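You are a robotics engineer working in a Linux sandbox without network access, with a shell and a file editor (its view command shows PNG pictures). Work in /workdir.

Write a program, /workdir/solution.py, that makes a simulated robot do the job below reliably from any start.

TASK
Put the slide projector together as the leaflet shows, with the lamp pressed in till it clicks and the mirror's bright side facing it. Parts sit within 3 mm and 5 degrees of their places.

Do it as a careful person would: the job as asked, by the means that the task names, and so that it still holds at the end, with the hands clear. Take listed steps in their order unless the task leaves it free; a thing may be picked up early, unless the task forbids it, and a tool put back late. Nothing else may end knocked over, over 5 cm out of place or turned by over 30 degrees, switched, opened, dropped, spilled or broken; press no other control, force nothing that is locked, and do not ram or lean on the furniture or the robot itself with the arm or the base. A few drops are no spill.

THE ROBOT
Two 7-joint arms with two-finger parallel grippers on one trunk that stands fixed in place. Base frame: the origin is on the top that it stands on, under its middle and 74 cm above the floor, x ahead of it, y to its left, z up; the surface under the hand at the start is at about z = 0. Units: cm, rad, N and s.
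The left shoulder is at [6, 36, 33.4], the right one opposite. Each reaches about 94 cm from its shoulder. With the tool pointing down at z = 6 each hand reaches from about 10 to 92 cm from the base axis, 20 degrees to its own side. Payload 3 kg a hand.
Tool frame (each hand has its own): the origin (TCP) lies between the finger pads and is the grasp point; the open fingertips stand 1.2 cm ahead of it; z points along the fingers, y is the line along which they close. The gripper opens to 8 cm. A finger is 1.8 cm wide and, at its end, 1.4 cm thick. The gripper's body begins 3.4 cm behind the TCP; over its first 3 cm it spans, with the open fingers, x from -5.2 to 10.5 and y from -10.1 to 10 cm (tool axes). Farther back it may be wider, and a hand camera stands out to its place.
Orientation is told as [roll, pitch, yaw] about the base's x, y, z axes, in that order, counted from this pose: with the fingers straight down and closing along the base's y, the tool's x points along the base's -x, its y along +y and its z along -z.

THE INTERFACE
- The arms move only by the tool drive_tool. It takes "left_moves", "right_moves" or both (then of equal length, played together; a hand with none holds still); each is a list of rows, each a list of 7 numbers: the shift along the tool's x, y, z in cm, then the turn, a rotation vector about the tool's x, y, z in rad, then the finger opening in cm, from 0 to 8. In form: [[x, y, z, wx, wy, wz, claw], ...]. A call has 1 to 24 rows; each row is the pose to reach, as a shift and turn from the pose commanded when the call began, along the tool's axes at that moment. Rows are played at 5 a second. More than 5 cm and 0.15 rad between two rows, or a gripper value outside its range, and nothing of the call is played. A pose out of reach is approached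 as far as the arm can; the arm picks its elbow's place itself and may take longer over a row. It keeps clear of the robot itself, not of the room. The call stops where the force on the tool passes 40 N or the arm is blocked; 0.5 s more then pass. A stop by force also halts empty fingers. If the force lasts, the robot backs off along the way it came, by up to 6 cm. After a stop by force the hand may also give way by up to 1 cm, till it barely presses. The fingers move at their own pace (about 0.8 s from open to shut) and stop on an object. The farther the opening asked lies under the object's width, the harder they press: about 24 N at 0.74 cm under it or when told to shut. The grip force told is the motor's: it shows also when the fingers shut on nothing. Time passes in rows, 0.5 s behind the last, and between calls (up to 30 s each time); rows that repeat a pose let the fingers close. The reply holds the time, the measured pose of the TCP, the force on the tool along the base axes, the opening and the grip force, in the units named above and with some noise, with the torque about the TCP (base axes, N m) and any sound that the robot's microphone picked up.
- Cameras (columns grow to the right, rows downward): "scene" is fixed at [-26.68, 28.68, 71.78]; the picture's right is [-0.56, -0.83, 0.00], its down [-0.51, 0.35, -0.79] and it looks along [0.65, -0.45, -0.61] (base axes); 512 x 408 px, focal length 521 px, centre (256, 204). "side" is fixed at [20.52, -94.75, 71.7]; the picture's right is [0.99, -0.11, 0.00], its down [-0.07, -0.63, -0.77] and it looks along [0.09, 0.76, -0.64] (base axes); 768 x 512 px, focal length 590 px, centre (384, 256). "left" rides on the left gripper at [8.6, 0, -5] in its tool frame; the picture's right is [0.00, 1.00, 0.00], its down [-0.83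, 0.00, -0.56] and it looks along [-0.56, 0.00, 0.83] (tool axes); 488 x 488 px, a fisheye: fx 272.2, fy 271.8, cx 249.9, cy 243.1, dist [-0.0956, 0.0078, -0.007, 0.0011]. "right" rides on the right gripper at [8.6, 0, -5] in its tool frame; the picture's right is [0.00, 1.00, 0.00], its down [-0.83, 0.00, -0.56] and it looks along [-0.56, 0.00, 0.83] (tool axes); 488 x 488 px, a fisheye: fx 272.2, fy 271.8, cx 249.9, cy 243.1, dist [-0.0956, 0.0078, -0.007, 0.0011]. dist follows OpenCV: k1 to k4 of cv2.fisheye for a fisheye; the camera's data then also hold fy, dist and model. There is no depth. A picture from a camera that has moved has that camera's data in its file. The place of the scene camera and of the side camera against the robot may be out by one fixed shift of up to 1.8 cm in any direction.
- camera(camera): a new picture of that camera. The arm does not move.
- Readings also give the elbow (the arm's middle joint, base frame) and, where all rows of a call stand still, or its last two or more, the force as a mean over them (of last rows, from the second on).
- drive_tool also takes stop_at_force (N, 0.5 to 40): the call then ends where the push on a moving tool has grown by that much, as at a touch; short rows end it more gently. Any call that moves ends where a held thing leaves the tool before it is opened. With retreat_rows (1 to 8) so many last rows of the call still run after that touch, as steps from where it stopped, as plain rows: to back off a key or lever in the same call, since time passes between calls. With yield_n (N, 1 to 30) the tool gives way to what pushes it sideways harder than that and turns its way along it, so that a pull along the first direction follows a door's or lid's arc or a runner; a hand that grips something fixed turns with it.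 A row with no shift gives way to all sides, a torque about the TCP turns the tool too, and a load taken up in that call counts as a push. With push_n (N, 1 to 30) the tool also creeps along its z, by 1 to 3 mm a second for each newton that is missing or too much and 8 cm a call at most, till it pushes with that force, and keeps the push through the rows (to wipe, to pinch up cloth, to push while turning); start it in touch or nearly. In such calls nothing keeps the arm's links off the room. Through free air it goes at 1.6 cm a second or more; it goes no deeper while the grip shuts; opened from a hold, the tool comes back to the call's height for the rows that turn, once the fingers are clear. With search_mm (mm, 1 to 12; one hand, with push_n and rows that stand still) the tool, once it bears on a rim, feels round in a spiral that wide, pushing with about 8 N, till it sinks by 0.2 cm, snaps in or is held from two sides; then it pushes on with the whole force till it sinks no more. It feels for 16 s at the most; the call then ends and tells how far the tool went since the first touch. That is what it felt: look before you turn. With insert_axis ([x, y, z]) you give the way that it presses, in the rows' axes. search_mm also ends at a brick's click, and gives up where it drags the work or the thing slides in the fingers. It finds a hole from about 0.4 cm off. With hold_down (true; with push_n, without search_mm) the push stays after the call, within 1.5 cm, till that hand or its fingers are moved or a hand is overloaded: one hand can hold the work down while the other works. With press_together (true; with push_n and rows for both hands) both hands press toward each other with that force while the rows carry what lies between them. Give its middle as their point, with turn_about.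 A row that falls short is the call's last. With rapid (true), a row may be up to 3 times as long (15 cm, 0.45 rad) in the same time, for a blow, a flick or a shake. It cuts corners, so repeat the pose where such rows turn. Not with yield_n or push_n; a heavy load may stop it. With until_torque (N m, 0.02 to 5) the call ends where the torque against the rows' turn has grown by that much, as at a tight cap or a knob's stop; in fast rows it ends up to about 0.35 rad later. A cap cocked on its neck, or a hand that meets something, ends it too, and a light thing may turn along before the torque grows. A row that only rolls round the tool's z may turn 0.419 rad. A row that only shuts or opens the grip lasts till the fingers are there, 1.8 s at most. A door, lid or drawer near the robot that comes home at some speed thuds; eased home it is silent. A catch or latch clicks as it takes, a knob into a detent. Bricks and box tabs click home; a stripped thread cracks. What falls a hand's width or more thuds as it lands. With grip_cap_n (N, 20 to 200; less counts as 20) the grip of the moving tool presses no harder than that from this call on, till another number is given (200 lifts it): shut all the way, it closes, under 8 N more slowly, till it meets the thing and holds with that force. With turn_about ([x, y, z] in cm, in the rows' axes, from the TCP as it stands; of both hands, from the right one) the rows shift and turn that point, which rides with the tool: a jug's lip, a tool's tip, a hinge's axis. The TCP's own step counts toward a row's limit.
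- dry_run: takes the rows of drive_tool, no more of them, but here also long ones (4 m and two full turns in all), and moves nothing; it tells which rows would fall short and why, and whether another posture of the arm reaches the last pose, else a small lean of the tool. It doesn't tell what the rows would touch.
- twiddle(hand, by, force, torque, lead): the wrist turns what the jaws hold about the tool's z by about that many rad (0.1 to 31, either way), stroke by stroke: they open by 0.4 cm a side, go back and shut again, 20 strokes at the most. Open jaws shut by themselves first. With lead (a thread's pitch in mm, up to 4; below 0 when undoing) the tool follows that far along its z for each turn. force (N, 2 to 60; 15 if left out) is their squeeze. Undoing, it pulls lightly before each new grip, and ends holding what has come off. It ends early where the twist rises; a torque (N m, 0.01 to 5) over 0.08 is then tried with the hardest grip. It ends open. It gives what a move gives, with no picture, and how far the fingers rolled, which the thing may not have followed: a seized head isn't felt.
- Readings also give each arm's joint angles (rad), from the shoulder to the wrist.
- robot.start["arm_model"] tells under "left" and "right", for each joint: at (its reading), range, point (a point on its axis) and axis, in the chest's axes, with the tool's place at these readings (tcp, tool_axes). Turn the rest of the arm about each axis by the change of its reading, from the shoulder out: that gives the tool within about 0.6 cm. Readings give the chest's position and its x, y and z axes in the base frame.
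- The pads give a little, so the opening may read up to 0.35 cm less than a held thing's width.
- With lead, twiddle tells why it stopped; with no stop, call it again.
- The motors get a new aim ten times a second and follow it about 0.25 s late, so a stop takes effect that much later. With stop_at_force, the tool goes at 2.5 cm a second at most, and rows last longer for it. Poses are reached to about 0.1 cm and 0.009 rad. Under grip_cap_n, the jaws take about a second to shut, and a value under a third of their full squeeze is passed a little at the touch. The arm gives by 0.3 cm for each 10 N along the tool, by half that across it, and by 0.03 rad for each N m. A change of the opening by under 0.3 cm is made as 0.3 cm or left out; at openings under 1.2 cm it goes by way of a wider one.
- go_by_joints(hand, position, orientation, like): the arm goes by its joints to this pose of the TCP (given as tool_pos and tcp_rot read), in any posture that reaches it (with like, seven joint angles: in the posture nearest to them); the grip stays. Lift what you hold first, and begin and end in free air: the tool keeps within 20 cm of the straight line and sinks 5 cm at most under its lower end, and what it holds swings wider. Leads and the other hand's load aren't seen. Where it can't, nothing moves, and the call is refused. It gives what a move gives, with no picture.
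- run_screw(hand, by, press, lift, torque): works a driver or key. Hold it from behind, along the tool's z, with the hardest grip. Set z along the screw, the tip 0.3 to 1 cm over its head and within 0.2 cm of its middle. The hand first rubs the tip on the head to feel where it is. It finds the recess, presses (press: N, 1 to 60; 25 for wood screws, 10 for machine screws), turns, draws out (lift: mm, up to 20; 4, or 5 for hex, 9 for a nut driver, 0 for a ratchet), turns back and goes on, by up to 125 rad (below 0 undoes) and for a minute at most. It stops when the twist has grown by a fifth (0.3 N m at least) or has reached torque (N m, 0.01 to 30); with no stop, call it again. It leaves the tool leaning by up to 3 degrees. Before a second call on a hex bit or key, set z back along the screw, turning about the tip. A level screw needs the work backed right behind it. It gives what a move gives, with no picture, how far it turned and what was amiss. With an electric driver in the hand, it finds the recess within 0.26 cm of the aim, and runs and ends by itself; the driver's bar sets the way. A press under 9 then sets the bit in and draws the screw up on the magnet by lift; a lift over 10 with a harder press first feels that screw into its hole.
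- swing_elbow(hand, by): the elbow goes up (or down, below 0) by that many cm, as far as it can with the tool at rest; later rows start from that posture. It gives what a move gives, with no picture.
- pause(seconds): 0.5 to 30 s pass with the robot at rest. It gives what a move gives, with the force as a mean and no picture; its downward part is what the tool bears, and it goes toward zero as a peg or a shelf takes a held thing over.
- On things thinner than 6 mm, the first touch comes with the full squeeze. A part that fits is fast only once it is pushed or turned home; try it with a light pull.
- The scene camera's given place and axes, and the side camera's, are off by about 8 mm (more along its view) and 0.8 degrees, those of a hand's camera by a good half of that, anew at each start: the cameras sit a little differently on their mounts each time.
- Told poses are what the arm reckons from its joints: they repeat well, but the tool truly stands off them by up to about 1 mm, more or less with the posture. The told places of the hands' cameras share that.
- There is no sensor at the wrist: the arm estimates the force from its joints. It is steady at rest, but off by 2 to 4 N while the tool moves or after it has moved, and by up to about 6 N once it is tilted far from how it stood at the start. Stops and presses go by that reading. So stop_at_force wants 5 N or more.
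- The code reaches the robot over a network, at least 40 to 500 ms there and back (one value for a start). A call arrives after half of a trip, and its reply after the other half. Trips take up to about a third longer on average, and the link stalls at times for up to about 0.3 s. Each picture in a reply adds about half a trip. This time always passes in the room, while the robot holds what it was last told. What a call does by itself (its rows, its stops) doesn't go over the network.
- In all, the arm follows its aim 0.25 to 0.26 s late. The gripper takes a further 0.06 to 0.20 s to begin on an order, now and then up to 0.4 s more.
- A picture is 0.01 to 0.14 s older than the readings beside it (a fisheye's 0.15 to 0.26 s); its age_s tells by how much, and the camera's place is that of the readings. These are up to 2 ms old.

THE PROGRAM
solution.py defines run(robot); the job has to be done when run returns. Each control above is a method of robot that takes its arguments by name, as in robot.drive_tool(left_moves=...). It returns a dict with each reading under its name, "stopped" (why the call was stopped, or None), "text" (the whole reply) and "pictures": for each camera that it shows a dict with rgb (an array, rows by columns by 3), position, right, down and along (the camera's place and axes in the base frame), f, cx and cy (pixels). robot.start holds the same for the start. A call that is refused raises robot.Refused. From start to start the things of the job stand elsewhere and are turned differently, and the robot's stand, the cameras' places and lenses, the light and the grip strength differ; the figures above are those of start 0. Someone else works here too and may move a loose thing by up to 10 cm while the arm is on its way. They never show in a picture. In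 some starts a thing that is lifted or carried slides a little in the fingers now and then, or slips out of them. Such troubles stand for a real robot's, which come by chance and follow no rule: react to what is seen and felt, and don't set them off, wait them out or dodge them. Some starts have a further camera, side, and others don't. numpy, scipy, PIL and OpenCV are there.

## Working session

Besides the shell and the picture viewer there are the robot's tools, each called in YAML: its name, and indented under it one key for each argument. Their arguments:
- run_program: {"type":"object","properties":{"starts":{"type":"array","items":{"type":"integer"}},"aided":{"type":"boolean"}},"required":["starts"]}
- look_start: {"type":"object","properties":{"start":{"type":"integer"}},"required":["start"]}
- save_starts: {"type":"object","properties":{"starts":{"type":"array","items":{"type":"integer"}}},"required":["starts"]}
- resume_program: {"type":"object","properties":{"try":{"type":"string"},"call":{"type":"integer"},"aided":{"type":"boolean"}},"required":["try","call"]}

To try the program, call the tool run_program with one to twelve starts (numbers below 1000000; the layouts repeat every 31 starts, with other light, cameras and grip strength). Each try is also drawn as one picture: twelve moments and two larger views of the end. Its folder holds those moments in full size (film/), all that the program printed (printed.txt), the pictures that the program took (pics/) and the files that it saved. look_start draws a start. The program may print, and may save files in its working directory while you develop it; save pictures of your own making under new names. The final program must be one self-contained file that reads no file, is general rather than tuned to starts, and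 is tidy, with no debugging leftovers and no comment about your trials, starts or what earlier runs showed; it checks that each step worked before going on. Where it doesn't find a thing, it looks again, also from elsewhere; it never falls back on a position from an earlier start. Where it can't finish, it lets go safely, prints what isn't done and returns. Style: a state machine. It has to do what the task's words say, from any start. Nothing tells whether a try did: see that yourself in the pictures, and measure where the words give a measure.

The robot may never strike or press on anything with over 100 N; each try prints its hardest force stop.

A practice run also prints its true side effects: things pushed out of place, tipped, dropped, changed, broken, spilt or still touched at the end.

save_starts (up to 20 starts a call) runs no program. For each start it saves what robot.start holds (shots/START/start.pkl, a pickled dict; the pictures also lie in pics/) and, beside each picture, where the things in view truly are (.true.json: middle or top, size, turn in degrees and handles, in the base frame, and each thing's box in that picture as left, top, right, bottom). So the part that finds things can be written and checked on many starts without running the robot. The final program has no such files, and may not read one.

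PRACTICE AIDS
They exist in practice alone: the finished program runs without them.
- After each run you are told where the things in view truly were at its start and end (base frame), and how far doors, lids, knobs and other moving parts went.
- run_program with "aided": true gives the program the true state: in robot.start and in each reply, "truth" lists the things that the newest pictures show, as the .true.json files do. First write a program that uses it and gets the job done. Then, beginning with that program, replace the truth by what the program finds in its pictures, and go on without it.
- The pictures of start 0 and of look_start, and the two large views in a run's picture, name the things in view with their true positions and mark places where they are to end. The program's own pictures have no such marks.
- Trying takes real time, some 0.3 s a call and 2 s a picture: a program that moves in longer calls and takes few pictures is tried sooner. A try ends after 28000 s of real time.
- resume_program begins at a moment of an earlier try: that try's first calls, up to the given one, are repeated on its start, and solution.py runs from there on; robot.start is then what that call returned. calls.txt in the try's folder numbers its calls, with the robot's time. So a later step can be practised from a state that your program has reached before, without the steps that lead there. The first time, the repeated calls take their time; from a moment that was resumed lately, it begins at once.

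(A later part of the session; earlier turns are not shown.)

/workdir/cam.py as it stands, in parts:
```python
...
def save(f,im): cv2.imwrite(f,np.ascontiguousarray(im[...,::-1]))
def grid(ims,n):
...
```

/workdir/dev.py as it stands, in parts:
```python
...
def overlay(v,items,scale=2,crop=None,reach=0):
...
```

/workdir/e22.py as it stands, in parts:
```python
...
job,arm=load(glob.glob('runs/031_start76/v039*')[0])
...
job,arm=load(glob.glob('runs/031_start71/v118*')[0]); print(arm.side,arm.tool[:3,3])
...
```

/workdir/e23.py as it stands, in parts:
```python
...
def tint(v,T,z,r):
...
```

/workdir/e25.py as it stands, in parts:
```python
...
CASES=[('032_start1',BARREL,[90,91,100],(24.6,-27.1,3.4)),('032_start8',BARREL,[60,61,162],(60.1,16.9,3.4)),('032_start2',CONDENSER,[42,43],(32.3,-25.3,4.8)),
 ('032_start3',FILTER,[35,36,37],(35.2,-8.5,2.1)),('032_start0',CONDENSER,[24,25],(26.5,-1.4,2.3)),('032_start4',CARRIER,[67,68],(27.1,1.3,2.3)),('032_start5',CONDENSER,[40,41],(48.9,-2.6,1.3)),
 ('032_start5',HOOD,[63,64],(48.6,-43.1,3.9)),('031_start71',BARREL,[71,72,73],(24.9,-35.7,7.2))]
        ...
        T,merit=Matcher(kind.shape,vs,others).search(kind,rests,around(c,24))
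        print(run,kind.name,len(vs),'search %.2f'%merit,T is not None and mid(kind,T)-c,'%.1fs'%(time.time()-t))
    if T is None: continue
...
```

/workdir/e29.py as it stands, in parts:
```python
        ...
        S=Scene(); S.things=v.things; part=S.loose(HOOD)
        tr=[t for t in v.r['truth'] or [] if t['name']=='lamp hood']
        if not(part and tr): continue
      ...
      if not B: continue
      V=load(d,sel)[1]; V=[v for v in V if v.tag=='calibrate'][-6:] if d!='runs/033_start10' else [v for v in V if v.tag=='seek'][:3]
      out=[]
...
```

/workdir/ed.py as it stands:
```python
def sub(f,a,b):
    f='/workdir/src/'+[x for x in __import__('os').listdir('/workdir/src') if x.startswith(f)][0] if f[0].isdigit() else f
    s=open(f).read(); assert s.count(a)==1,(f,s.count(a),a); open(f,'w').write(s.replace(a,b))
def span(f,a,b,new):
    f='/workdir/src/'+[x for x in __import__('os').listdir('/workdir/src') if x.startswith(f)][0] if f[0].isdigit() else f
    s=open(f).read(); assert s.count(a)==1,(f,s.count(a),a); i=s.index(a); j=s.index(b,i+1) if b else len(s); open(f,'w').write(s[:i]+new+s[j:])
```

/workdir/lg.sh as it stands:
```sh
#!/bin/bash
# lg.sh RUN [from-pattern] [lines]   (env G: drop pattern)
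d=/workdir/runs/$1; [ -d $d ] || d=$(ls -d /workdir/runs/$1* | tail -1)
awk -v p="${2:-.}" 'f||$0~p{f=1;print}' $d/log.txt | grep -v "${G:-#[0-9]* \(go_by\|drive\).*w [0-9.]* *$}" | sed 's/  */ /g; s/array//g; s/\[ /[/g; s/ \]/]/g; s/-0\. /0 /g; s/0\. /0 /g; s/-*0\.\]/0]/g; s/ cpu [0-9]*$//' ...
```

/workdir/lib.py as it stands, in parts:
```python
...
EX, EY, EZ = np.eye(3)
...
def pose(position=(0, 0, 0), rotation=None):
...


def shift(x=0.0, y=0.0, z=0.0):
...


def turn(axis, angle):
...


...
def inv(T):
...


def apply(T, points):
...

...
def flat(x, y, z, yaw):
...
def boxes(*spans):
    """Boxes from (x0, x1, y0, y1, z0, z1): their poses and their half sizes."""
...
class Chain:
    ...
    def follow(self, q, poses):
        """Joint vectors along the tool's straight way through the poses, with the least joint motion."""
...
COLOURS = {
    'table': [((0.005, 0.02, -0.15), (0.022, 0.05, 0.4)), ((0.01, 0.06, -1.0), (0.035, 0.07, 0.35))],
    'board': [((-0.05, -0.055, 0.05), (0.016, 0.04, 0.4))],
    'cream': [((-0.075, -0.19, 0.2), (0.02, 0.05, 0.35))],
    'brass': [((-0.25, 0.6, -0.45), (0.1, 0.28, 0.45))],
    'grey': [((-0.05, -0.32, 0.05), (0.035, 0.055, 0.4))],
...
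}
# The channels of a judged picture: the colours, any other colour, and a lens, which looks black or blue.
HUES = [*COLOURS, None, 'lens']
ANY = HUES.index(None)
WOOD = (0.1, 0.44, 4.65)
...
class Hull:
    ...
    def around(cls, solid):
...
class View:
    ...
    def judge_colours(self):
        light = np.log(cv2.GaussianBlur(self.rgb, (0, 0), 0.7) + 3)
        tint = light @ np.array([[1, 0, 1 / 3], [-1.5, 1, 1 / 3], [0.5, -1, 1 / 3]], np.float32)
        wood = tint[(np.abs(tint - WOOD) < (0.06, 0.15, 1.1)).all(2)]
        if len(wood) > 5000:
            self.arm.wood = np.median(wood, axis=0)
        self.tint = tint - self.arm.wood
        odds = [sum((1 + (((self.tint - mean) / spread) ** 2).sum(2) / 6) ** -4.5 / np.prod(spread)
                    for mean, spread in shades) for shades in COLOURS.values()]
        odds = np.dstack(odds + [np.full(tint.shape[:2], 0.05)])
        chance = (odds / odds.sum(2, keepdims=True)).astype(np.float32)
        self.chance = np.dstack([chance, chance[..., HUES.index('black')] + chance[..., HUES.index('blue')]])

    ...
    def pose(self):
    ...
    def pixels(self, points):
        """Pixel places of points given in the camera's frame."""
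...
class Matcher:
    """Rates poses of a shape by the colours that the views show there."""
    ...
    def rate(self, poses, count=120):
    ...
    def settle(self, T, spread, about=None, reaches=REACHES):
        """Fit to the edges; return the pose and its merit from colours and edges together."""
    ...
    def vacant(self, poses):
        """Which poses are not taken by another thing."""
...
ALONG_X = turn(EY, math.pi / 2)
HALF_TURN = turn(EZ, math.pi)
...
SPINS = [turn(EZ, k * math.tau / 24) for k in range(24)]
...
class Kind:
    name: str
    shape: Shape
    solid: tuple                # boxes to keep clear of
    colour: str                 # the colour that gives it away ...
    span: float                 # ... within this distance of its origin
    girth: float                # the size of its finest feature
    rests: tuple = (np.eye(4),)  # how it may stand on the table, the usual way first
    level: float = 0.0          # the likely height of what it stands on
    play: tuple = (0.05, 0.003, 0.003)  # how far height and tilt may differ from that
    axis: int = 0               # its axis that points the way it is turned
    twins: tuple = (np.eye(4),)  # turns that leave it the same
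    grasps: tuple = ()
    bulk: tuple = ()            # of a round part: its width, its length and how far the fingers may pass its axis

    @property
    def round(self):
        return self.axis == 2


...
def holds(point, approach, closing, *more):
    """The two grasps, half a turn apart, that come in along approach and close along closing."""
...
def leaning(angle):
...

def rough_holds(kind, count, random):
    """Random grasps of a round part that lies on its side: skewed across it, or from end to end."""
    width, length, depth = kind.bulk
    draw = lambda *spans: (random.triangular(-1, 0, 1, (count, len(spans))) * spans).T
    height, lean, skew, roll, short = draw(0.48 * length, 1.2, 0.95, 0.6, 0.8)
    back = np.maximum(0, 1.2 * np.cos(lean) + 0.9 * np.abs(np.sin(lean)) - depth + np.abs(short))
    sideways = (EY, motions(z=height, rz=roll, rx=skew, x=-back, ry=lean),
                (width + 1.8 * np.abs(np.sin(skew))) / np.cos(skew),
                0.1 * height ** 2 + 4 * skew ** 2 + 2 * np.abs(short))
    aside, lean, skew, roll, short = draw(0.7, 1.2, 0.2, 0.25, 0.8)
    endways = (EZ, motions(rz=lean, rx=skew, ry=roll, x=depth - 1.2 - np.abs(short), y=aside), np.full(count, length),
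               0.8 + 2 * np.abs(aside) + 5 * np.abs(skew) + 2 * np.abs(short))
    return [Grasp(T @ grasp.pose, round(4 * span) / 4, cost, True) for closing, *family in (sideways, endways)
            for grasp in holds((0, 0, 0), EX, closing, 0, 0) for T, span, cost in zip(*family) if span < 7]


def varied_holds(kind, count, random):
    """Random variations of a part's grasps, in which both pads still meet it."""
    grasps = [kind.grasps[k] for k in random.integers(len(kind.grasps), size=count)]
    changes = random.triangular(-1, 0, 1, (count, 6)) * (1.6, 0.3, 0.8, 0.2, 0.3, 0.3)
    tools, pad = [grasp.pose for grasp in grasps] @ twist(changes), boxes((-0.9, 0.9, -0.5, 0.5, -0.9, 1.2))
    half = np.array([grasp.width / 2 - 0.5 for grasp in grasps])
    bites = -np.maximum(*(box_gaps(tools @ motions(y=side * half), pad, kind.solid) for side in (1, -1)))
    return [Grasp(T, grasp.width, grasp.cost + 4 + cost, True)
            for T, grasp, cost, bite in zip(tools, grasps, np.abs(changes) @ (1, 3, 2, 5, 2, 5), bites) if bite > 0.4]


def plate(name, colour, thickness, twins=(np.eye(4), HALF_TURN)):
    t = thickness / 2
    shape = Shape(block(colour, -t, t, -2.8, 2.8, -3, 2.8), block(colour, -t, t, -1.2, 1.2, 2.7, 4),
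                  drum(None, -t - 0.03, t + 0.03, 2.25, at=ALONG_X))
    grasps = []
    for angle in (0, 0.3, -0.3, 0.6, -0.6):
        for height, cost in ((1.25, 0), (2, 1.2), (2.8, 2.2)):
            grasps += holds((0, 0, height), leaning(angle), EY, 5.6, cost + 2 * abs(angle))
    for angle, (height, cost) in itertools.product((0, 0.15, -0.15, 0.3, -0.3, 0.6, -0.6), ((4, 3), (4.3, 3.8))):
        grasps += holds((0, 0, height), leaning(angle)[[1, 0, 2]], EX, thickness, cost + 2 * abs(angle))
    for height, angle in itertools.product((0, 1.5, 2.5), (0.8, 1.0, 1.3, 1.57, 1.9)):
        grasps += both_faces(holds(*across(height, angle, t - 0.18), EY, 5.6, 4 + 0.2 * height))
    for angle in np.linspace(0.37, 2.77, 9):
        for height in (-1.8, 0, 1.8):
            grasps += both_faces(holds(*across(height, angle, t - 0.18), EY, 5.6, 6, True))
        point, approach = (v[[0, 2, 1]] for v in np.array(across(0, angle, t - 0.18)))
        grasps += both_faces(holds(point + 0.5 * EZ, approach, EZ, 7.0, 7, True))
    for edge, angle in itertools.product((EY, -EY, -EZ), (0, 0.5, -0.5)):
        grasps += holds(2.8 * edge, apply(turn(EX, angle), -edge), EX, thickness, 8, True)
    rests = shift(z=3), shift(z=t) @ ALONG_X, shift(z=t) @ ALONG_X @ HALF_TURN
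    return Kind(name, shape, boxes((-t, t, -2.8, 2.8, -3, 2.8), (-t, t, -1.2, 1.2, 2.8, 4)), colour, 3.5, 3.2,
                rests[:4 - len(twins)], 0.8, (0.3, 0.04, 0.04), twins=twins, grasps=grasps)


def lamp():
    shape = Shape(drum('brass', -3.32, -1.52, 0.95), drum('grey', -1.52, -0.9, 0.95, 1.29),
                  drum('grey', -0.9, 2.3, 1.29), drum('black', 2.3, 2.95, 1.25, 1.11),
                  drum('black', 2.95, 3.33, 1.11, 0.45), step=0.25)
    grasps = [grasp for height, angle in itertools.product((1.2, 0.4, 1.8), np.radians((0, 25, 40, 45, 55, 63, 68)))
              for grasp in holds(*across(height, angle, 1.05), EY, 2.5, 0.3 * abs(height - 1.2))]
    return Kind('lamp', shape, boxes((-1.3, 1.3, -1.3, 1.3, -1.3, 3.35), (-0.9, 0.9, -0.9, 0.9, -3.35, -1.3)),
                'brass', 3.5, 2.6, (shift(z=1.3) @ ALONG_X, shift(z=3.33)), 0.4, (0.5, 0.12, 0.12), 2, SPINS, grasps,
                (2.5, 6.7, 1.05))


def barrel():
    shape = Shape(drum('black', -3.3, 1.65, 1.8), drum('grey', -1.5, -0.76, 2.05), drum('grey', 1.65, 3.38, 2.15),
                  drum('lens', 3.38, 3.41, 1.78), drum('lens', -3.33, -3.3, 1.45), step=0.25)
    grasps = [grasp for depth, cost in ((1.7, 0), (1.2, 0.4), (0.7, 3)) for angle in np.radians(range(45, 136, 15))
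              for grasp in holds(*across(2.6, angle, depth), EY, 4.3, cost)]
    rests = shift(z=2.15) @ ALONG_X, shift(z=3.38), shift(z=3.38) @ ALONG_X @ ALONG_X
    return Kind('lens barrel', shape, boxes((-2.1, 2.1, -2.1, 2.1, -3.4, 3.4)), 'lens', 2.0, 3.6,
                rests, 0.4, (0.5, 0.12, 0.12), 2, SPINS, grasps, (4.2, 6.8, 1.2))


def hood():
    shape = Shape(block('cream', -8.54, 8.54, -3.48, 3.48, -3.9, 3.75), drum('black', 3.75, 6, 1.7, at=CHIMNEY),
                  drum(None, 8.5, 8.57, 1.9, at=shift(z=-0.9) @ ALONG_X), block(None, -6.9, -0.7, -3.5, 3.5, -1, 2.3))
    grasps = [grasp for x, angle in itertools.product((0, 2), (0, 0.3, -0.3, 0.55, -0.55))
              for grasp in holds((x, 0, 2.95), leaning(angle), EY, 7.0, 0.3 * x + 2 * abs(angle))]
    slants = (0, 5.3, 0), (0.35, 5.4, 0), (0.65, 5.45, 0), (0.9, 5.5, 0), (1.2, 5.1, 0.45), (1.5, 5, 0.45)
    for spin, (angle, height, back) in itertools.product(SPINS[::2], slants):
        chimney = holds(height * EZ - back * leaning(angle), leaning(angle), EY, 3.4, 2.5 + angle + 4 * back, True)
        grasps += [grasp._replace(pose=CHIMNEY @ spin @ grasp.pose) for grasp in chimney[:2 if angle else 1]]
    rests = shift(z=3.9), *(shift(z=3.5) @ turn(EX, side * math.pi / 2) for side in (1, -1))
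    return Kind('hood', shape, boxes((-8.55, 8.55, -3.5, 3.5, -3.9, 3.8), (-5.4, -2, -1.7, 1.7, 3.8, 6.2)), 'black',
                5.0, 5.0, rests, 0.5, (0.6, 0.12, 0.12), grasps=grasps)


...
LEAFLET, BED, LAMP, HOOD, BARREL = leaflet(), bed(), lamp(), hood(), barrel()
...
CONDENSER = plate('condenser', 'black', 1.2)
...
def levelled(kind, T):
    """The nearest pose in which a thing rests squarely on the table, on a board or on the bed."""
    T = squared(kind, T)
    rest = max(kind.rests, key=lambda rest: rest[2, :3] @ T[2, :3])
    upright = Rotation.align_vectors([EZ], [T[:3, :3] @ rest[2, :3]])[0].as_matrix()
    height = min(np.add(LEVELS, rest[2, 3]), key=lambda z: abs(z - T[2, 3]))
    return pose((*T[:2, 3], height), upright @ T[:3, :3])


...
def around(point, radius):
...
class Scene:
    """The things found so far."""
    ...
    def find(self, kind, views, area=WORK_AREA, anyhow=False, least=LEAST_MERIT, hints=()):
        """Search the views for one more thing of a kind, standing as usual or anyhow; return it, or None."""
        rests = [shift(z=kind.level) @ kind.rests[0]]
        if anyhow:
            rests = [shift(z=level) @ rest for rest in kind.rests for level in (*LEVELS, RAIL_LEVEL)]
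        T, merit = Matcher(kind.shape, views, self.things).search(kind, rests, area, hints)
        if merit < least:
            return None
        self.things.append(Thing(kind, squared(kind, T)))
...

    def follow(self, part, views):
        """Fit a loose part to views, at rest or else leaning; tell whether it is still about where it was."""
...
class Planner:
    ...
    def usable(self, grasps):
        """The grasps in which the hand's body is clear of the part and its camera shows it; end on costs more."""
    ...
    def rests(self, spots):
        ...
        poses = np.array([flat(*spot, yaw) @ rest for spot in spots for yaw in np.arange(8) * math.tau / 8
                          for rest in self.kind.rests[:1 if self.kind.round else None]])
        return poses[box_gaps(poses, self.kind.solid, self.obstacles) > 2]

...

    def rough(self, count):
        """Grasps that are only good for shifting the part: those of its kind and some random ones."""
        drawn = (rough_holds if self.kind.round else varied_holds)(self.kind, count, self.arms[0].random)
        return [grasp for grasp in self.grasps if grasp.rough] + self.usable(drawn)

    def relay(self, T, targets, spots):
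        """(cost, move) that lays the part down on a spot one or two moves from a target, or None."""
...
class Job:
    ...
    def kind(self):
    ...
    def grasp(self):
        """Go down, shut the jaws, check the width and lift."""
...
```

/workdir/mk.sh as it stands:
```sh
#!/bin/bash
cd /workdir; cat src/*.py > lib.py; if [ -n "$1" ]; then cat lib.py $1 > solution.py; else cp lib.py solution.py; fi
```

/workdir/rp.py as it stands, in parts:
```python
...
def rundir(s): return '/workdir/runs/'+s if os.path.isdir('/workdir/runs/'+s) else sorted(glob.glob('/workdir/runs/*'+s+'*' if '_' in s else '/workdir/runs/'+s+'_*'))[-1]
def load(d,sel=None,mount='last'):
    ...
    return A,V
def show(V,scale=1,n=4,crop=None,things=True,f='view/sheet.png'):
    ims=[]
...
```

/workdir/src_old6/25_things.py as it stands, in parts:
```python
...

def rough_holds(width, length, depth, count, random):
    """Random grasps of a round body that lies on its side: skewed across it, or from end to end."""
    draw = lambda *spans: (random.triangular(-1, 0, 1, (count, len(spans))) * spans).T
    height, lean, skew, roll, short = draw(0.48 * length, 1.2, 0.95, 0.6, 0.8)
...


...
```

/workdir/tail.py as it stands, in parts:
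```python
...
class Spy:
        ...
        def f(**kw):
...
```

```bash
cd /workdir && cat > /tmp/e.py <<'EOF'
import sys; sys.path.insert(0,'/workdir')
from ed import *
span('25','''def varied_holds(''','''def plate(name,''','')
span('35','''    def rough(self, count):''','''    def relay(''','''    def rough(self, count):
        """Grasps that are only good for shifting the part; a round part has them at random."""
        drawn = self.usable(rough_holds(*self.kind.bulk, count, self.arms[0].random)) if self.kind.round else []
        return [grasp for grasp in self.grasps if grasp.rough] + drawn

''')
sub('25','''def rough_holds(kind, count, random):
    """Random grasps of a round part that lies on its side: skewed across it, or from end to end."""
    width, length, depth = kind.bulk
''','''def rough_holds(width, length, depth, count, random):
    """Random grasps of a round body that lies on its side: skewed across it, or from end to end."""
''')
EOF
python /tmp/e.py; ./mk.sh tail.py; python -c "import solution"; ./lg.sh 033_start3 "DROP condenser" 120 | grep -v "view\|follow [hs]\|^recover\|^choose\|^seek\|^approach\|^check\|^grasp" | cut -c1-200 | head -70; python dr.py 033_start3 | cut -c1-200; ./lg.sh 033_start5 "choose lamp" 14 | cut -c1-200;  ./lg.sh 033_start8 "choose lamp" 14 | cut -c1-200
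```

```text
DROP condenser [39.44 -17.38 16.41]
 #253 drive l t438 [39.45 -17.37 17.71] F [2. -1. 0] w 7.6 HEARD thud
TROUBLE it has slipped out of the fingers
 search condenser 0.45 (([47.39, -17.56, 3.01]), ([0.07, 1. , 0.06])) 2s
 follow condenser True 0.42 0.42 [47.39 -17.55 3.] tilt 0.00 moved 0.02 0.07
 move condenser left final w 1.2 [0 0 4.] [0 0 -1.] take [47.39 -17.57 7.] [0 0 -1.] 3.0 put [33.69 -27.23 9.39] [0 0 -1.] 2.2
 follow condenser True 0.55 0.49 [47.41 -17.54 3.01] tilt 0.07 moved 0.02 0.07
TROUBLE the jaws missed it
 search condenser 0.35 (([36.3 , -18.46, 7.63]), ([0.15, -0.99, -0.05])) 3s
 follow condenser False 0.27 0.19 [36.3 -18.46 7.63] tilt 0.05 moved 0.00 0.00
 search condenser 0.33 (([48.59, -17.56, 2.9]), ([-0.02, -1. , 0])) 5s
 follow condenser True 0.34 0.34 [48.27 -17.53 3.] tilt 0.00 moved 0.34 0.03
 move condenser right final w 1.2 [0 0 4.] [0 -0.3 -0.96] take [48.27 -17.53 7.] [-0.3 0.01 -0.96] 3.0 put [33.69 -27.23 9.39] [-0.29 0 -0.96] 2.2
 follow condenser True 0.57 0.57 [47.91 -17.48 3.01] tilt 0.00 moved 0.36 0.01
TROUBLE the jaws missed it
 search condenser 0.34 (([35.62, -19. , 7.01]), ([-0.09, 1. , 0.02])) 3s
 follow condenser False 0.29 0.42 [35.62 -19. 7.01] tilt 0.03 moved 0.00 0.00
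 search condenser 0.34 (([34.15, -19.27, 7.45]), ([0.36, 0.93, -0.01])) 5s
 follow condenser False 0.31 0.40 [34.15 -19.27 7.45] tilt 0.02 moved 0.00 0.00
 search condenser 0.45 (([47.45, -17.34, 3.59]), ([-0.01, -0.99, -0.1])) 5s
 follow condenser True 0.42 0.40 [47.42 -17.52 2.94] tilt 0.03 moved 0.67 0.10
 move condenser left final w 1.2 [0 0 4.] [0 0.15 -0.99] take [47.34 -17.61 6.94] [0.17 0.02 -0.99] 3.0 put [33.69 -27.23 9.39] [-0.15 0 -0.99] 2.2
 follow condenser True 0.33 0.33 [47.5 -17.41 3.] tilt 0.00 moved 0.15 0.03
TROUBLE the jaws missed it
 search condenser 0.47 (([48.01, -17.52, 2.92]), ([0.01, -1. , 0.06])) 2s
 follow condenser True 0.34 0.35 [47.41 -17.35 2.93] tilt 0.03 moved 0.62 0.05
 move condenser right final w 1.2 [0 0 4.] [0 0.56 -0.83] take [47.5 -17.25 6.93] [0.55 -0.04 -0.84] 3.0 put [33.69 -27.23 9.39] [-0.56 0 -0.83] 2.2
 follow condenser True 0.44 0.44 [47.5 -17.46 3.] tilt 0.00 moved 0.16 0.04
 held True 0.35 0.37 [0 0.03 0.06 0 0 0]
carry condenser
 held True 0.49 0.49 [-0.02 0 0.03 0 0 0]
line_up condenser
 bedfit [0.05 0]
lower condenser
 #376 drive r t661 [33.65 -27.27 11.65] F [0 3. 1.] w 1.1 TOUCH 
 above 2.19 [-0.14 -0.01]
feel condenser
 held True 0.46 0.53 [0 0 0 0 0 0]
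 #379 drive r t669 [32.87 -27.15 10.95] F [-2. 2. 0] w 1.1 STOP it sank and bears again, or is held from two sides; the commanded pose is now the measure 
TROUBLE it does not go in
 held True 0.30 0.40 [-0.71 -0.01 -0.22 0 -0.02 0]
line_up condenser
 bedfit [0.03 0]
lower condenser
 #387 drive r t684 [32.93 -27.26 10.99] F [0 3. 0] w 1.1 TOUCH 
 above 1.30 [-0.11 0.01]
feel condenser
 held True 0.38 0.41 [0 0 0 0 0 0]
TROUBLE it does not go in
 held True 0.28 0.33 [0.54 -0.02 0.38 0 -0.22 -0.02]
replan condenser
 move condenser right final w 1.1 [-0.02 0.04 4.15] [0 0.74 -0.67] put [33.65 -27.25 9.54] [-0.74 0 -0.67] 2.1
carry condenser
 held True 0.30 0.38 [-1.53 0.06 -0.83 0.01 0.38 -0.02]
replan condenser
 move condenser right final w 1.1 [-0.03 1.78 4.09] [0 0.44 -0.9] put [31.9 -27.26 9.48] [-0.44 0 -0.9] 2.1
carry condenser
 held True 0.40 0.48 [0.18 -0.02 -0.32 0.02 0.18 0]
line_up condenser
 bedfit [0.04 0]
lower condenser
start3 lamp z16 v15 [] found 8 views 11 {}
start3 mirror z12 v27 [] found 3 views 7 {}
start3 condenser z16 v40 [([48.0, -17.5, 2.8], -91.0, 90)] found 2 views 40 {'the jaws missed it': 4, 'it does not go': 2, 'it has shifted in': 1, 'it hung badly and': 1}
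start3 heat filter z10 v81 [] found 3 views 7 {}
start3 hood z17 v90 [([33.7, -20.1, 7.5], -90.0, 0)] found 3 views 6 {}
start3 lens barrel z24 v102 [([47.6, -8.9, 3.4], -132.0, 90)] found 2 views 10 {}
choose lamp
 move lamp right relay w 2.5 [-0.4 0 1.2] [0.93 0 -0.37] take [24.99 13.05 1.74] [0.18 -0.41 -0.89] 4.3 put [28.85 20.13 1.7] [-0.26 0.26 -0.93] 3.5
approach lamp
 view 10
 bright 0.00
 follow mirror True 0.62 0.62 [41.77 6.51 3.8] tilt 0.00 moved 0.10 0.02
 follow heat filter True 0.55 0.55 [32.72 6.21 3.8] tilt 0.00 moved 0.13 0.01
 follow slide carrier True 0.73 0.72 [23.96 -2.1 3.8] tilt 0.00 moved 0.15 0.01
 follow condenser True 0.40 0.39 [32.99 -1.81 3.8] tilt 0.00 moved 0.09 0.01
 follow lamp True 0.72 0.69 [25.33 12.06 1.3] tilt 0.00 moved 0.25 0.08
grasp lamp
TROUBLE the jaws missed it
recover lamp
choose lamp
choose lamp
 move lamp left relay w 2.5 rough [-0.49 0.02 -0.82] [0.96 -0.02 -0.28] take [42.69 27.24 1.92] [-0.03 0.31 -0.95] 4.3 put [57.43 25.61 1.79] [-0.21 0.18 -0.96] 3.5
approach lamp
 view 10
 bright 0.97
 follow mirror True 0.68 0.68 [42.01 16.75 3.79] tilt 0.00 moved 0.11 0.03
 follow lamp True 0.64 0.64 [42.68 26.39 1.3] tilt 0.00 moved 0.11 0.04
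grasp lamp
TROUBLE the jaws missed it
recover lamp
choose lamp
seek lamp
 view 11
 bright 0.00
```

```bash
cd /workdir && for r in 033_start5 033_start8; do G=zzzz ./lg.sh $r "^grasp lamp" 34 | grep -v "go_by\|view\|bright\|follow [mhsc]" | cut -c1-200; done; grep -c "jaws missed" runs/0[23]*/printed.txt | grep -v ":0"
```

```text
grasp lamp
 #48 drive r t93 [24.85 13.14 14.74] F [0 -2. 1.] w 4.31 
 #49 drive r t98 [24.81 13.16 3.72] F [1. -2. 1.] w 4.31 
 #50 drive r t101 [24.78 13.15 1.67] F [0 -2. 1.] w 4.31 
 #51 drive r t103 [24.77 13.14 1.65] F [0 -2. 1.] w 0.0 
 #52 drive r t105 [24.77 13.16 1.66] F [-1. -2. 0] w 4.28 
 #53 drive r t106 [24.79 13.16 3.73] F [1. -2. -1.] w 4.28 
 #54 drive r t107 [24.83 13.12 14.75] F [0 -2. -1.] w 4.28 
TROUBLE the jaws missed it
recover lamp
choose lamp
seek lamp
 #61 drive l t120 [34.98 11.41 18.58] F [1. 0 1.] w 8.0 
 search lamp 0.64 (([23.34, 17.58, 1.22]), ([-0.51, 0.86, 0.01])) 2s
 #67 drive r t134 [27.17 15.72 19.05] F [-1. -1. 1.] w 4.28 
 follow lamp True 0.69 0.65 [23.22 17.6 1.02] tilt 0.00 moved 0.24 0.01
choose lamp
 move lamp left relay w 3.0 rough [-0.77 0.02 -0.72] [0.83 0.12 0.55] take [23.57 16.97 1.78] [-0.39 0.41 -0.82] 4.8 put [58.49 14.45 2.07] [-0.47 0.3 -0.83] 4.0
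approach lamp
grasp lamp
 #45 drive l t84 [42.72 27.3 14.79] F [0 -1. -1.] w 4.29 
 #46 drive l t89 [42.79 27.21 3.77] F [0 0 0] w 4.29 
 #47 drive l t92 [42.65 27.16 1.8] F [0 0 0] w 4.29 
 #48 drive l t94 [42.65 27.17 1.79] F [0 0 0] w 0.0 
 #49 drive l t95 [42.64 27.17 1.79] F [1. 0 0] w 4.25 
 #50 drive l t96 [42.79 27.2 3.8] F [0 -1. 0] w 4.25 
 #51 drive l t98 [42.67 27.23 14.74] F [1. 0 -1.] w 4.25 
TROUBLE the jaws missed it
recover lamp
choose lamp
seek lamp
 #53 drive l t100 [39.86 14.13 16.78] F [1. 0 0] w 4.25 
 search lamp 0.65 (([48.56, 27.31, 1.25]), ([-0.58, -0.81, 0.01])) 2s
 #56 drive l t106 [54.42 20.02 17.01] F [3. 0 -1.] w 4.25 
 follow lamp True 0.65 0.65 [48.56 27.29 1.3] tilt 0.00 moved 0.05 0.01
choose lamp
 move lamp left final w 2.5 [-0.45 0 1.2] [0.82 0 -0.57] take [47.86 26.31 1.74] [0.33 0.47 -0.82] 4.3 put [34.08 -6.6 7.02] [-0.71 0.41 -0.57] 3.5
approach lamp
 #59 drive l t111 [47.88 26.29 14.73] F [0 2. -1.] w 4.25 
 #60 drive l t112 [47.88 26.29 14.73] F [0 3. -1.] w 4.25 
 follow lamp True 0.66 0.66 [48.61 27.19 1.3] tilt 0.00 moved 0.11 0.03
grasp lamp
 #63 drive l t113 [47.94 26.25 14.76] F [0 2. -1.] w 4.25 
 #64 drive l t118 [47.9 26.24 3.68] F [0 1. 0] w 4.25 
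runs/021_start10/printed.txt:1
runs/027_start17/printed.txt:1
runs/027_start18/printed.txt:1
runs/028_start25/printed.txt:14
runs/031_start99/printed.txt:1
runs/032_start0/printed.txt:1
runs/032_start1/printed.txt:1
runs/033_start0/printed.txt:3
runs/033_start3/printed.txt:4
runs/033_start5/printed.txt:1
runs/033_start8/printed.txt:1
```

```bash
cd /workdir && cat > /tmp/e.py <<'EOF'
import sys; sys.path.insert(0,'/workdir')
from ed import *
sub('25','''    rests: tuple = (np.eye(4),)  # how it may stand on the table, the usual way first
''','''    rests: tuple = (np.eye(4),)  # how it can be laid on the table, the usual way first
''')
sub('25','''    bulk: tuple = ()  ''','''    falls: tuple = ()           # how else it may come to lie
    bulk: tuple = ()  ''')
span('25','''    rests = shift(z=3), shift(z=t)''','''

def lamp():''','''    lying, on_edge = ([rest @ side for side in (np.eye(4), HALF_TURN)[:3 - len(twins)]]
                      for rest in (shift(z=t) @ ALONG_X, shift(z=2.8) @ turn(EX, math.pi / 2)))
    return Kind(name, shape, boxes((-t, t, -2.8, 2.8, -3, 2.8), (-t, t, -1.2, 1.2, 2.8, 4)), colour, 3.5, 3.2,
                (shift(z=3), *lying), 0.8, (0.3, 0.04, 0.04), twins=twins, grasps=grasps, falls=on_edge)
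''')
sub('25','''                'brass', 3.5, 2.6, (shift(z=1.3) @ ALONG_X, shift(z=3.33)), 0.4, (0.5, 0.12, 0.12), 2, SPINS, grasps,
                (2.5, 6.7, 1.05))''','''                'brass', 3.5, 2.6, [shift(z=1.3) @ ALONG_X], 0.4, (0.5, 0.12, 0.12), 2, SPINS, grasps,
                falls=[shift(z=3.33)], bulk=(2.5, 6.7, 1.05))''')
sub('25','''    rests = shift(z=2.15) @ ALONG_X, shift(z=3.38), shift(z=3.38) @ ALONG_X @ ALONG_X
''','')
sub('25','''                rests, 0.4, (0.5, 0.12, 0.12), 2, SPINS, grasps, (4.2, 6.8, 1.2))''','''                [shift(z=2.15) @ ALONG_X], 0.4, (0.5, 0.12, 0.12), 2, SPINS, grasps,
                falls=[shift(z=3.38), shift(z=3.38) @ turn(EY, math.pi)], bulk=(4.2, 6.8, 1.2))''')
sub('25','''    rests = shift(z=3.9), *(shift(z=3.5) @ turn(EX, side * math.pi / 2) for side in (1, -1))
''','''    for end, angle in itertools.product((1, -1), (0.5, 0.75, 1.0)):
        grasps += holds((6.3 * end, 0, -2.4), -leaning(angle * end), EY, 7.0, 5, True)
    rests = [shift(z=3.9), *(shift(z=height) @ turn(axis, side * math.pi / 2)
                             for axis, height in ((EX, 3.5), (EY, 8.55)) for side in (1, -1))]
''')
sub('25','''(-5.4, -2, -1.7, 1.7, 3.8, 6.2)), 'black',
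                5.0, 5.0, rests, 0.5, (0.6, 0.12, 0.12), grasps=grasps)''','''(-5.4, -2, -1.7, 1.7, 3.8, 6.2)), 'hood',
                5.0, 5.0, rests, 0.5, (0.6, 0.12, 0.12), grasps=grasps, falls=[shift(z=5.5) @ turn(EY, 2.93)])''')
sub('25','''    rest = max(kind.rests, key''','''    rest = max([*kind.rests, *kind.falls], key''')
sub('28','''for rest in kind.rests for level''','''for rest in (*kind.rests, *kind.falls) for level''')
sub('35','''                          for rest in self.kind.rests[:1 if self.kind.round else None]])''','''                          for rest in self.kind.rests])''')
sub('20','''# The channels of a judged picture: the colours, any other colour, and a lens, which looks black or blue.
HUES = [*COLOURS, None, 'lens']
''','''BLENDS = {'lens': ('black', 'blue'), 'hood': ('black', 'cream')}
# The channels of a judged picture: the colours, any other colour, and the blends, which are one colour or the other.
HUES = [*COLOURS, None, *BLENDS]
''')
sub('20','''        self.chance = np.dstack([chance, chance[..., HUES.index('black')] + chance[..., HUES.index('blue')]])''',
'''        self.chance = np.dstack([chance, *(chance[..., [*map(HUES.index, pair)]].sum(2) for pair in BLENDS.values())])''')
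EOF
python /tmp/e.py; ./mk.sh tail.py; cat > e31.py <<'EOF'
from rp import *
np.set_printoptions(precision=2,suppress=True,linewidth=200)
print(apply(HOOD.falls[0],HOOD.shape.corners)[:,2].min(), np.sort(apply(HOOD.falls[0],HOOD.shape.corners)[:,2])[:12])
CASES=[('033_start1',HOOD,[61,62,63],(48,8.8,4.7)),('033_start3',CONDENSER,[40,41,42],(48,-17.5,2.8)),('032_start5',HOOD,[63,64],(48.6,-43.1,3.9)),('033_start0',HOOD,[61,62,63],None)]
def mid(kind,T): return apply(T,(0,0,{HOOD:1.15,BARREL:0,LAMP:0}.get(kind,.5)))
ims=[]
for run,kind,sel,c in CASES:
    A,V=load(rundir(run),sel); S=Scene()
    if c is None: t=[t for v in V for t in v.r['truth'] if t['name']=='lamp hood'][0]; c=t['centre']; print(t)
    c=np.array(c)
    others=[t for t in V[0].things if not(t.kind is kind and not t.fitted and np.linalg.norm(t.pose[:3,3]-c)<6)]
    for vs in(V[:1],V[:2]):
        S.things=list(others); t=time.time(); f=S.find(kind,vs,around(c,24),True,0.01)
        m=Matcher(kind.shape,vs,others).settle(f.pose,[.1]*3+[.01]*3)[1]
        print(run,kind.name,len(vs),'search %.2f'%m,mid(kind,f.pose)-c,f.pose[:3,2],'%.1fs'%(time.time()-t))
    ok=S.follow(f,V); print('   follow',ok,mid(kind,f.pose)-c,f.pose[:3,2],Matcher(kind.shape,V,others).settle(f.pose,[.1]*3+[.01]*3)[1])
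    for v in V[:3]: ims.append(overlay(v,[f],1.5,(np.array(c),100)))
save('view/sheet.png',grid(ims,6))
EOF
OMP_NUM_THREADS=1 python e31.py
```

```text
0.04008600169886467 [0.04 0.04 0.05 0.07 0.07 0.12 0.12 0.2  0.2  0.3  0.3  0.41]
033_start1 hood 1 search 0.25 [-3.27 -0.96  3.16] [-0.06  0.99 -0.08] 3.4s
033_start1 hood 2 search 0.35 [ 2.79  0.05 -1.43] [ 0.17  0.97 -0.2 ] 14.5s
   follow False [ 2.79  0.05 -1.43] [ 0.17  0.97 -0.2 ] 0.2259622261699134Traceback (most recent call last):
  File "/workdir/e31.py", line 17, in <module>
    for v in V[:3]: ims.append(overlay(v,[f],1.5,(np.array(c),100)))
                               ~~~~~~~^^^^^^^^^^^^^^^^^^^^^^^^^^^^^
  File "/workdir/dev.py", line 48, in overlay
    im=cv2.copyMakeBorder(im,r,r,r,r,0); u=u.clip(0,488*scale); im=im[u[1]:u[1]+2*r,u[0]:u[0]+2*r]
cv2.error: OpenCV(4.12.0) :-1: error: (-5:Bad argument) in function 'copyMakeBorder'
> Overload resolution failed:
>  - Argument 'top' is required to be an integer
>  - Argument 'top' is required to be an integer
```

```bash
cd /workdir && cat > /tmp/e.py <<'EOF'
import sys; sys.path.insert(0,'/workdir')
from ed import *
span('25','''    for end, angle in itertools.product((1, -1), (0.5''','''    return Kind('hood',''','''    rests = shift(z=3.9), *(shift(z=3.5) @ turn(EX, side * math.pi / 2) for side in (1, -1))
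''')
sub('25','''(-5.4, -2, -1.7, 1.7, 3.8, 6.2)), 'hood',
                5.0, 5.0, rests, 0.5, (0.6, 0.12, 0.12), grasps=grasps, falls=[shift(z=5.5) @ turn(EY, 2.93)])''','''(-5.4, -2, -1.7, 1.7, 3.8, 6.2)), 'black',
                5.0, 5.0, rests, 0.5, (0.6, 0.12, 0.12), grasps=grasps)''')
sub('20','''BLENDS = {'lens': ('black', 'blue'), 'hood': ('black', 'cream')}
# The channels of a judged picture: the colours, any other colour, and the blends, which are one colour or the other.
HUES = [*COLOURS, None, *BLENDS]
''','''# The channels of a judged picture: the colours, any other colour, and a lens, which looks black or blue.
HUES = [*COLOURS, None, 'lens']
''')
sub('20',
'''        self.chance = np.dstack([chance, *(chance[..., [*map(HUES.index, pair)]].sum(2) for pair in BLENDS.values())])''','''        self.chance = np.dstack([chance, chance[..., HUES.index('black')] + chance[..., HUES.index('blue')]])''')
EOF
python /tmp/e.py; ./mk.sh tail.py; sed -i "s/^print(apply(HOOD.*//; s/('033_start1',HOOD,\[61,62,63\],(48,8.8,4.7)),//; s/,1.5,(np/,2,(np/" e31.py; OMP_NUM_THREADS=1 python e31.py
```

```text
033_start3 condenser 1 search 0.54 [ 0.12  0.04 -0.1 ] [ 1.   -0.01 -0.01] 3.3s
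033_start3 condenser 2 search 0.53 [ 0.02 -0.02 -0.04] [ 1.   -0.01 -0.02] 6.3s
   follow True [ 0.04 -0.01 -0.01] [ 1.   -0.02 -0.  ] 0.5371527262207617
032_start5 hood 1 search 0.61 [0.1  0.22 0.63] [ 0.97  0.16 -0.17] 1.9s
032_start5 hood 2 search 0.62 [0.07 0.15 0.33] [ 0.98  0.15 -0.16] 3.7s
   follow True [-0.01  0.05  0.07] [ 0.97  0.15 -0.18] 0.656669481025192
{'name': 'lamp hood', 'centre': [51.9, 11.7, 5.1], 'size': [17.1, 7.0, 10.1], 'yaw': -7.0, 'tilt': 0, 'foot_top_z': [0.0, 10.1]}
033_start0 hood 1 search 0.31 [0.08 0.75 0.26] [0.02 0.13 0.99] 3.6s
033_start0 hood 2 search 0.36 [ 0.06  1.61 -0.68] [ 0.13  0.98 -0.15] 7.4s
   follow True [ 0.19  1.52 -1.01] [ 0.13  0.99 -0.03] 0.3663591773506067
```

View /workdir/view/sheet.png

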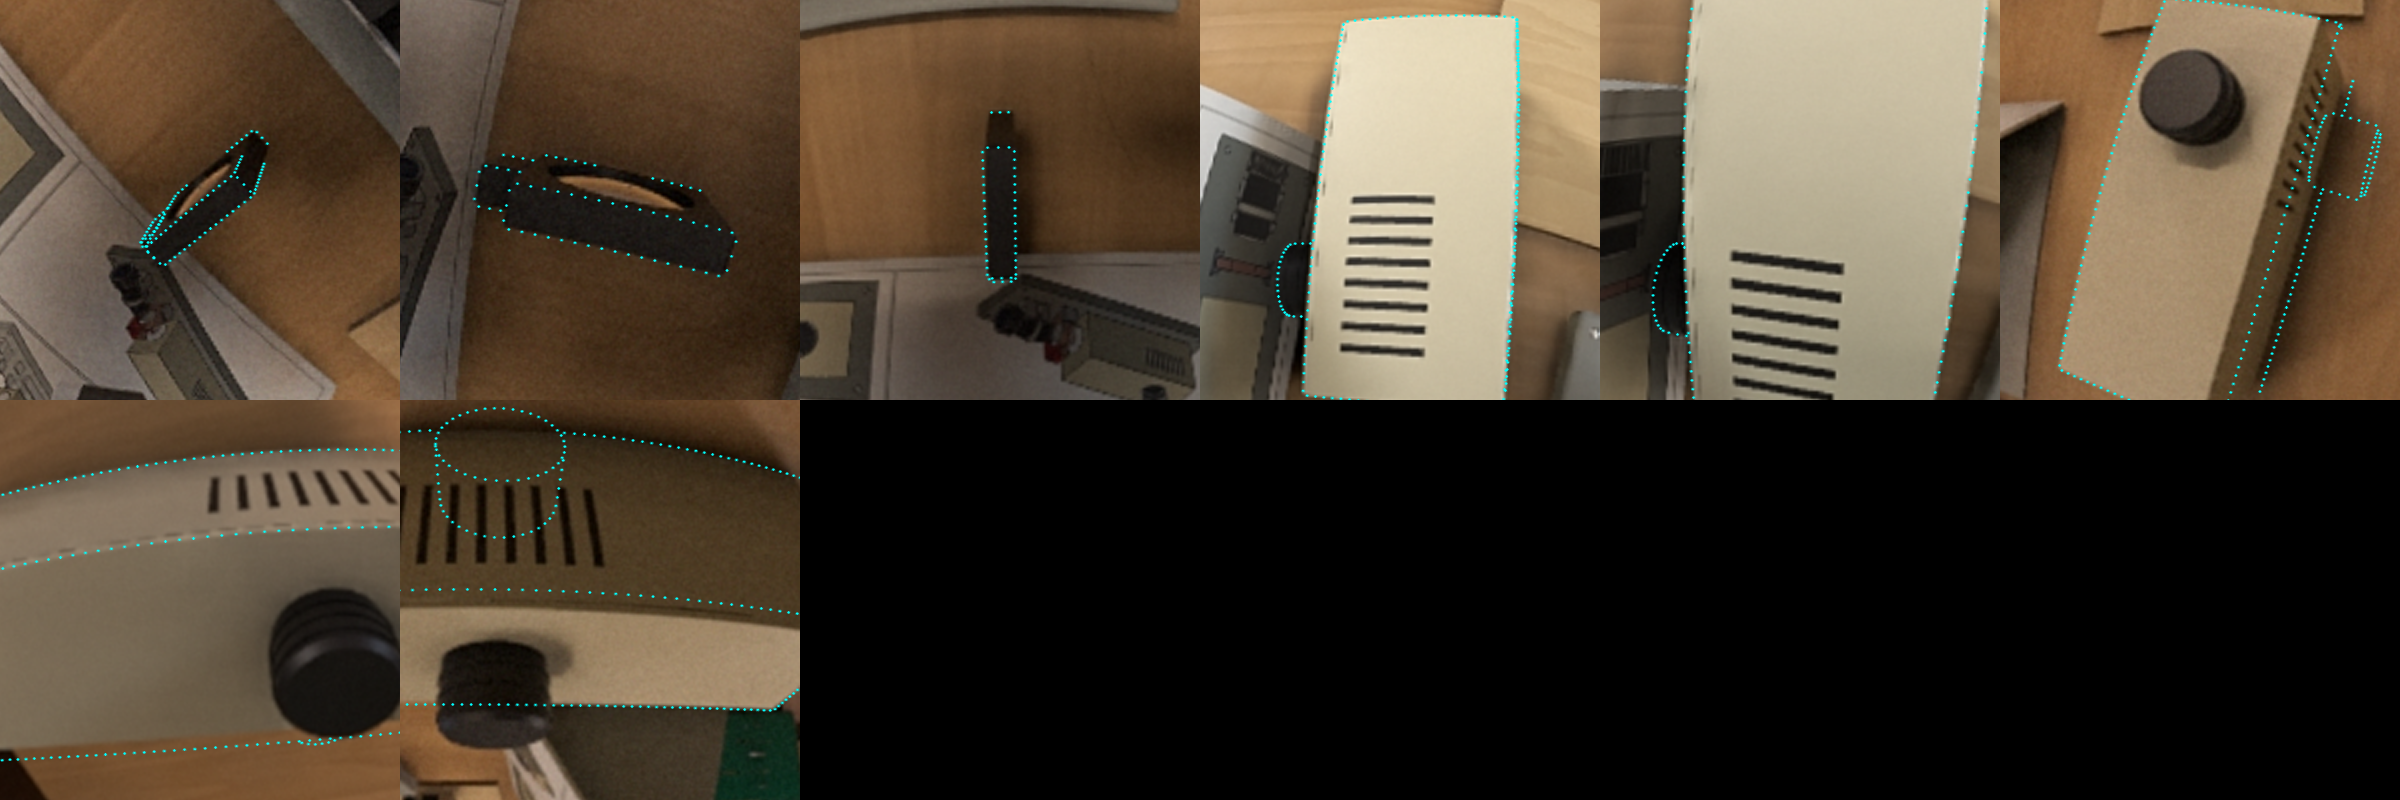

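```bash
cd /workdir && cat > e32.py <<'EOF'
from rp import *
np.set_printoptions(precision=2,suppress=True,linewidth=200)
A,V=load(rundir('033_start0'),[61,62,63,64,65])
others=[t for t in V[0].things if t.kind is not HOOD]
ims=[]
for yaw in (-7,173):
  T=flat(51.9,11.7,3.9,np.radians(yaw))
  for vs in (V[:1],V[1:2],V[2:3],V[:2],V[:3]):
    m=Matcher(HOOD.shape,vs,others); P,q=m.settle(T,[.2]*3+[.02]*3); print(yaw,len(vs),'%.2f rate %.2f'%(q,m.rate(P[None],400)[0]),m.vacant(P[None]))
for v in V[:3]:
    ims.append(v.rgb.astype(np.uint8)); c=v.chance
    ims.append((255*np.dstack([c[...,HUES.index('cream')],c[...,HUES.index('black')],c[...,HUES.index('grey')]])).astype(np.uint8))
    u=v.pixels(apply(inv(v.pose)@flat(51.9,11.7,3.9,np.radians(-7)),[(2,0,3.75),(3,3.5,0),(3,-3.5,0)])).astype(int).clip(0,487); print(v.tint[u[:,1],u[:,0]].ravel(),v.arm.wood)
save('view/sheet.png',grid(ims,4))
EOF
OMP_NUM_THREADS=1 python e32.py
```

```text
-7 1 0.47 rate 0.47 [ True]
-7 1 0.64 rate 0.75 [ True]
-7 1 0.39 rate 0.35 [ True]
-7 2 0.57 rate 0.65 [ True]
-7 3 0.52 rate 0.57 [ True]
173 1 0.35 rate 0.37 [ True]
173 1 0.44 rate 0.46 [ True]
173 1 0.25 rate 0.20 [ True]
173 2 0.41 rate 0.44 [ True]
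173 3 0.36 rate 0.38 [ True]
[-0.09 -0.22  0.49 -0.06 -0.01 -0.36 -0.09 -0.22  0.5 ] [0.11 0.48 4.5 ]
[-0.1  -0.2   0.2  -0.1  -0.2   0.18 -0.07 -0.24  0.32] [0.12 0.43 4.49]
[-0.07 -0.16  0.58 -0.08  0.1  -0.35 -0.08 -0.13  0.53] [0.11 0.48 4.5 ]
```

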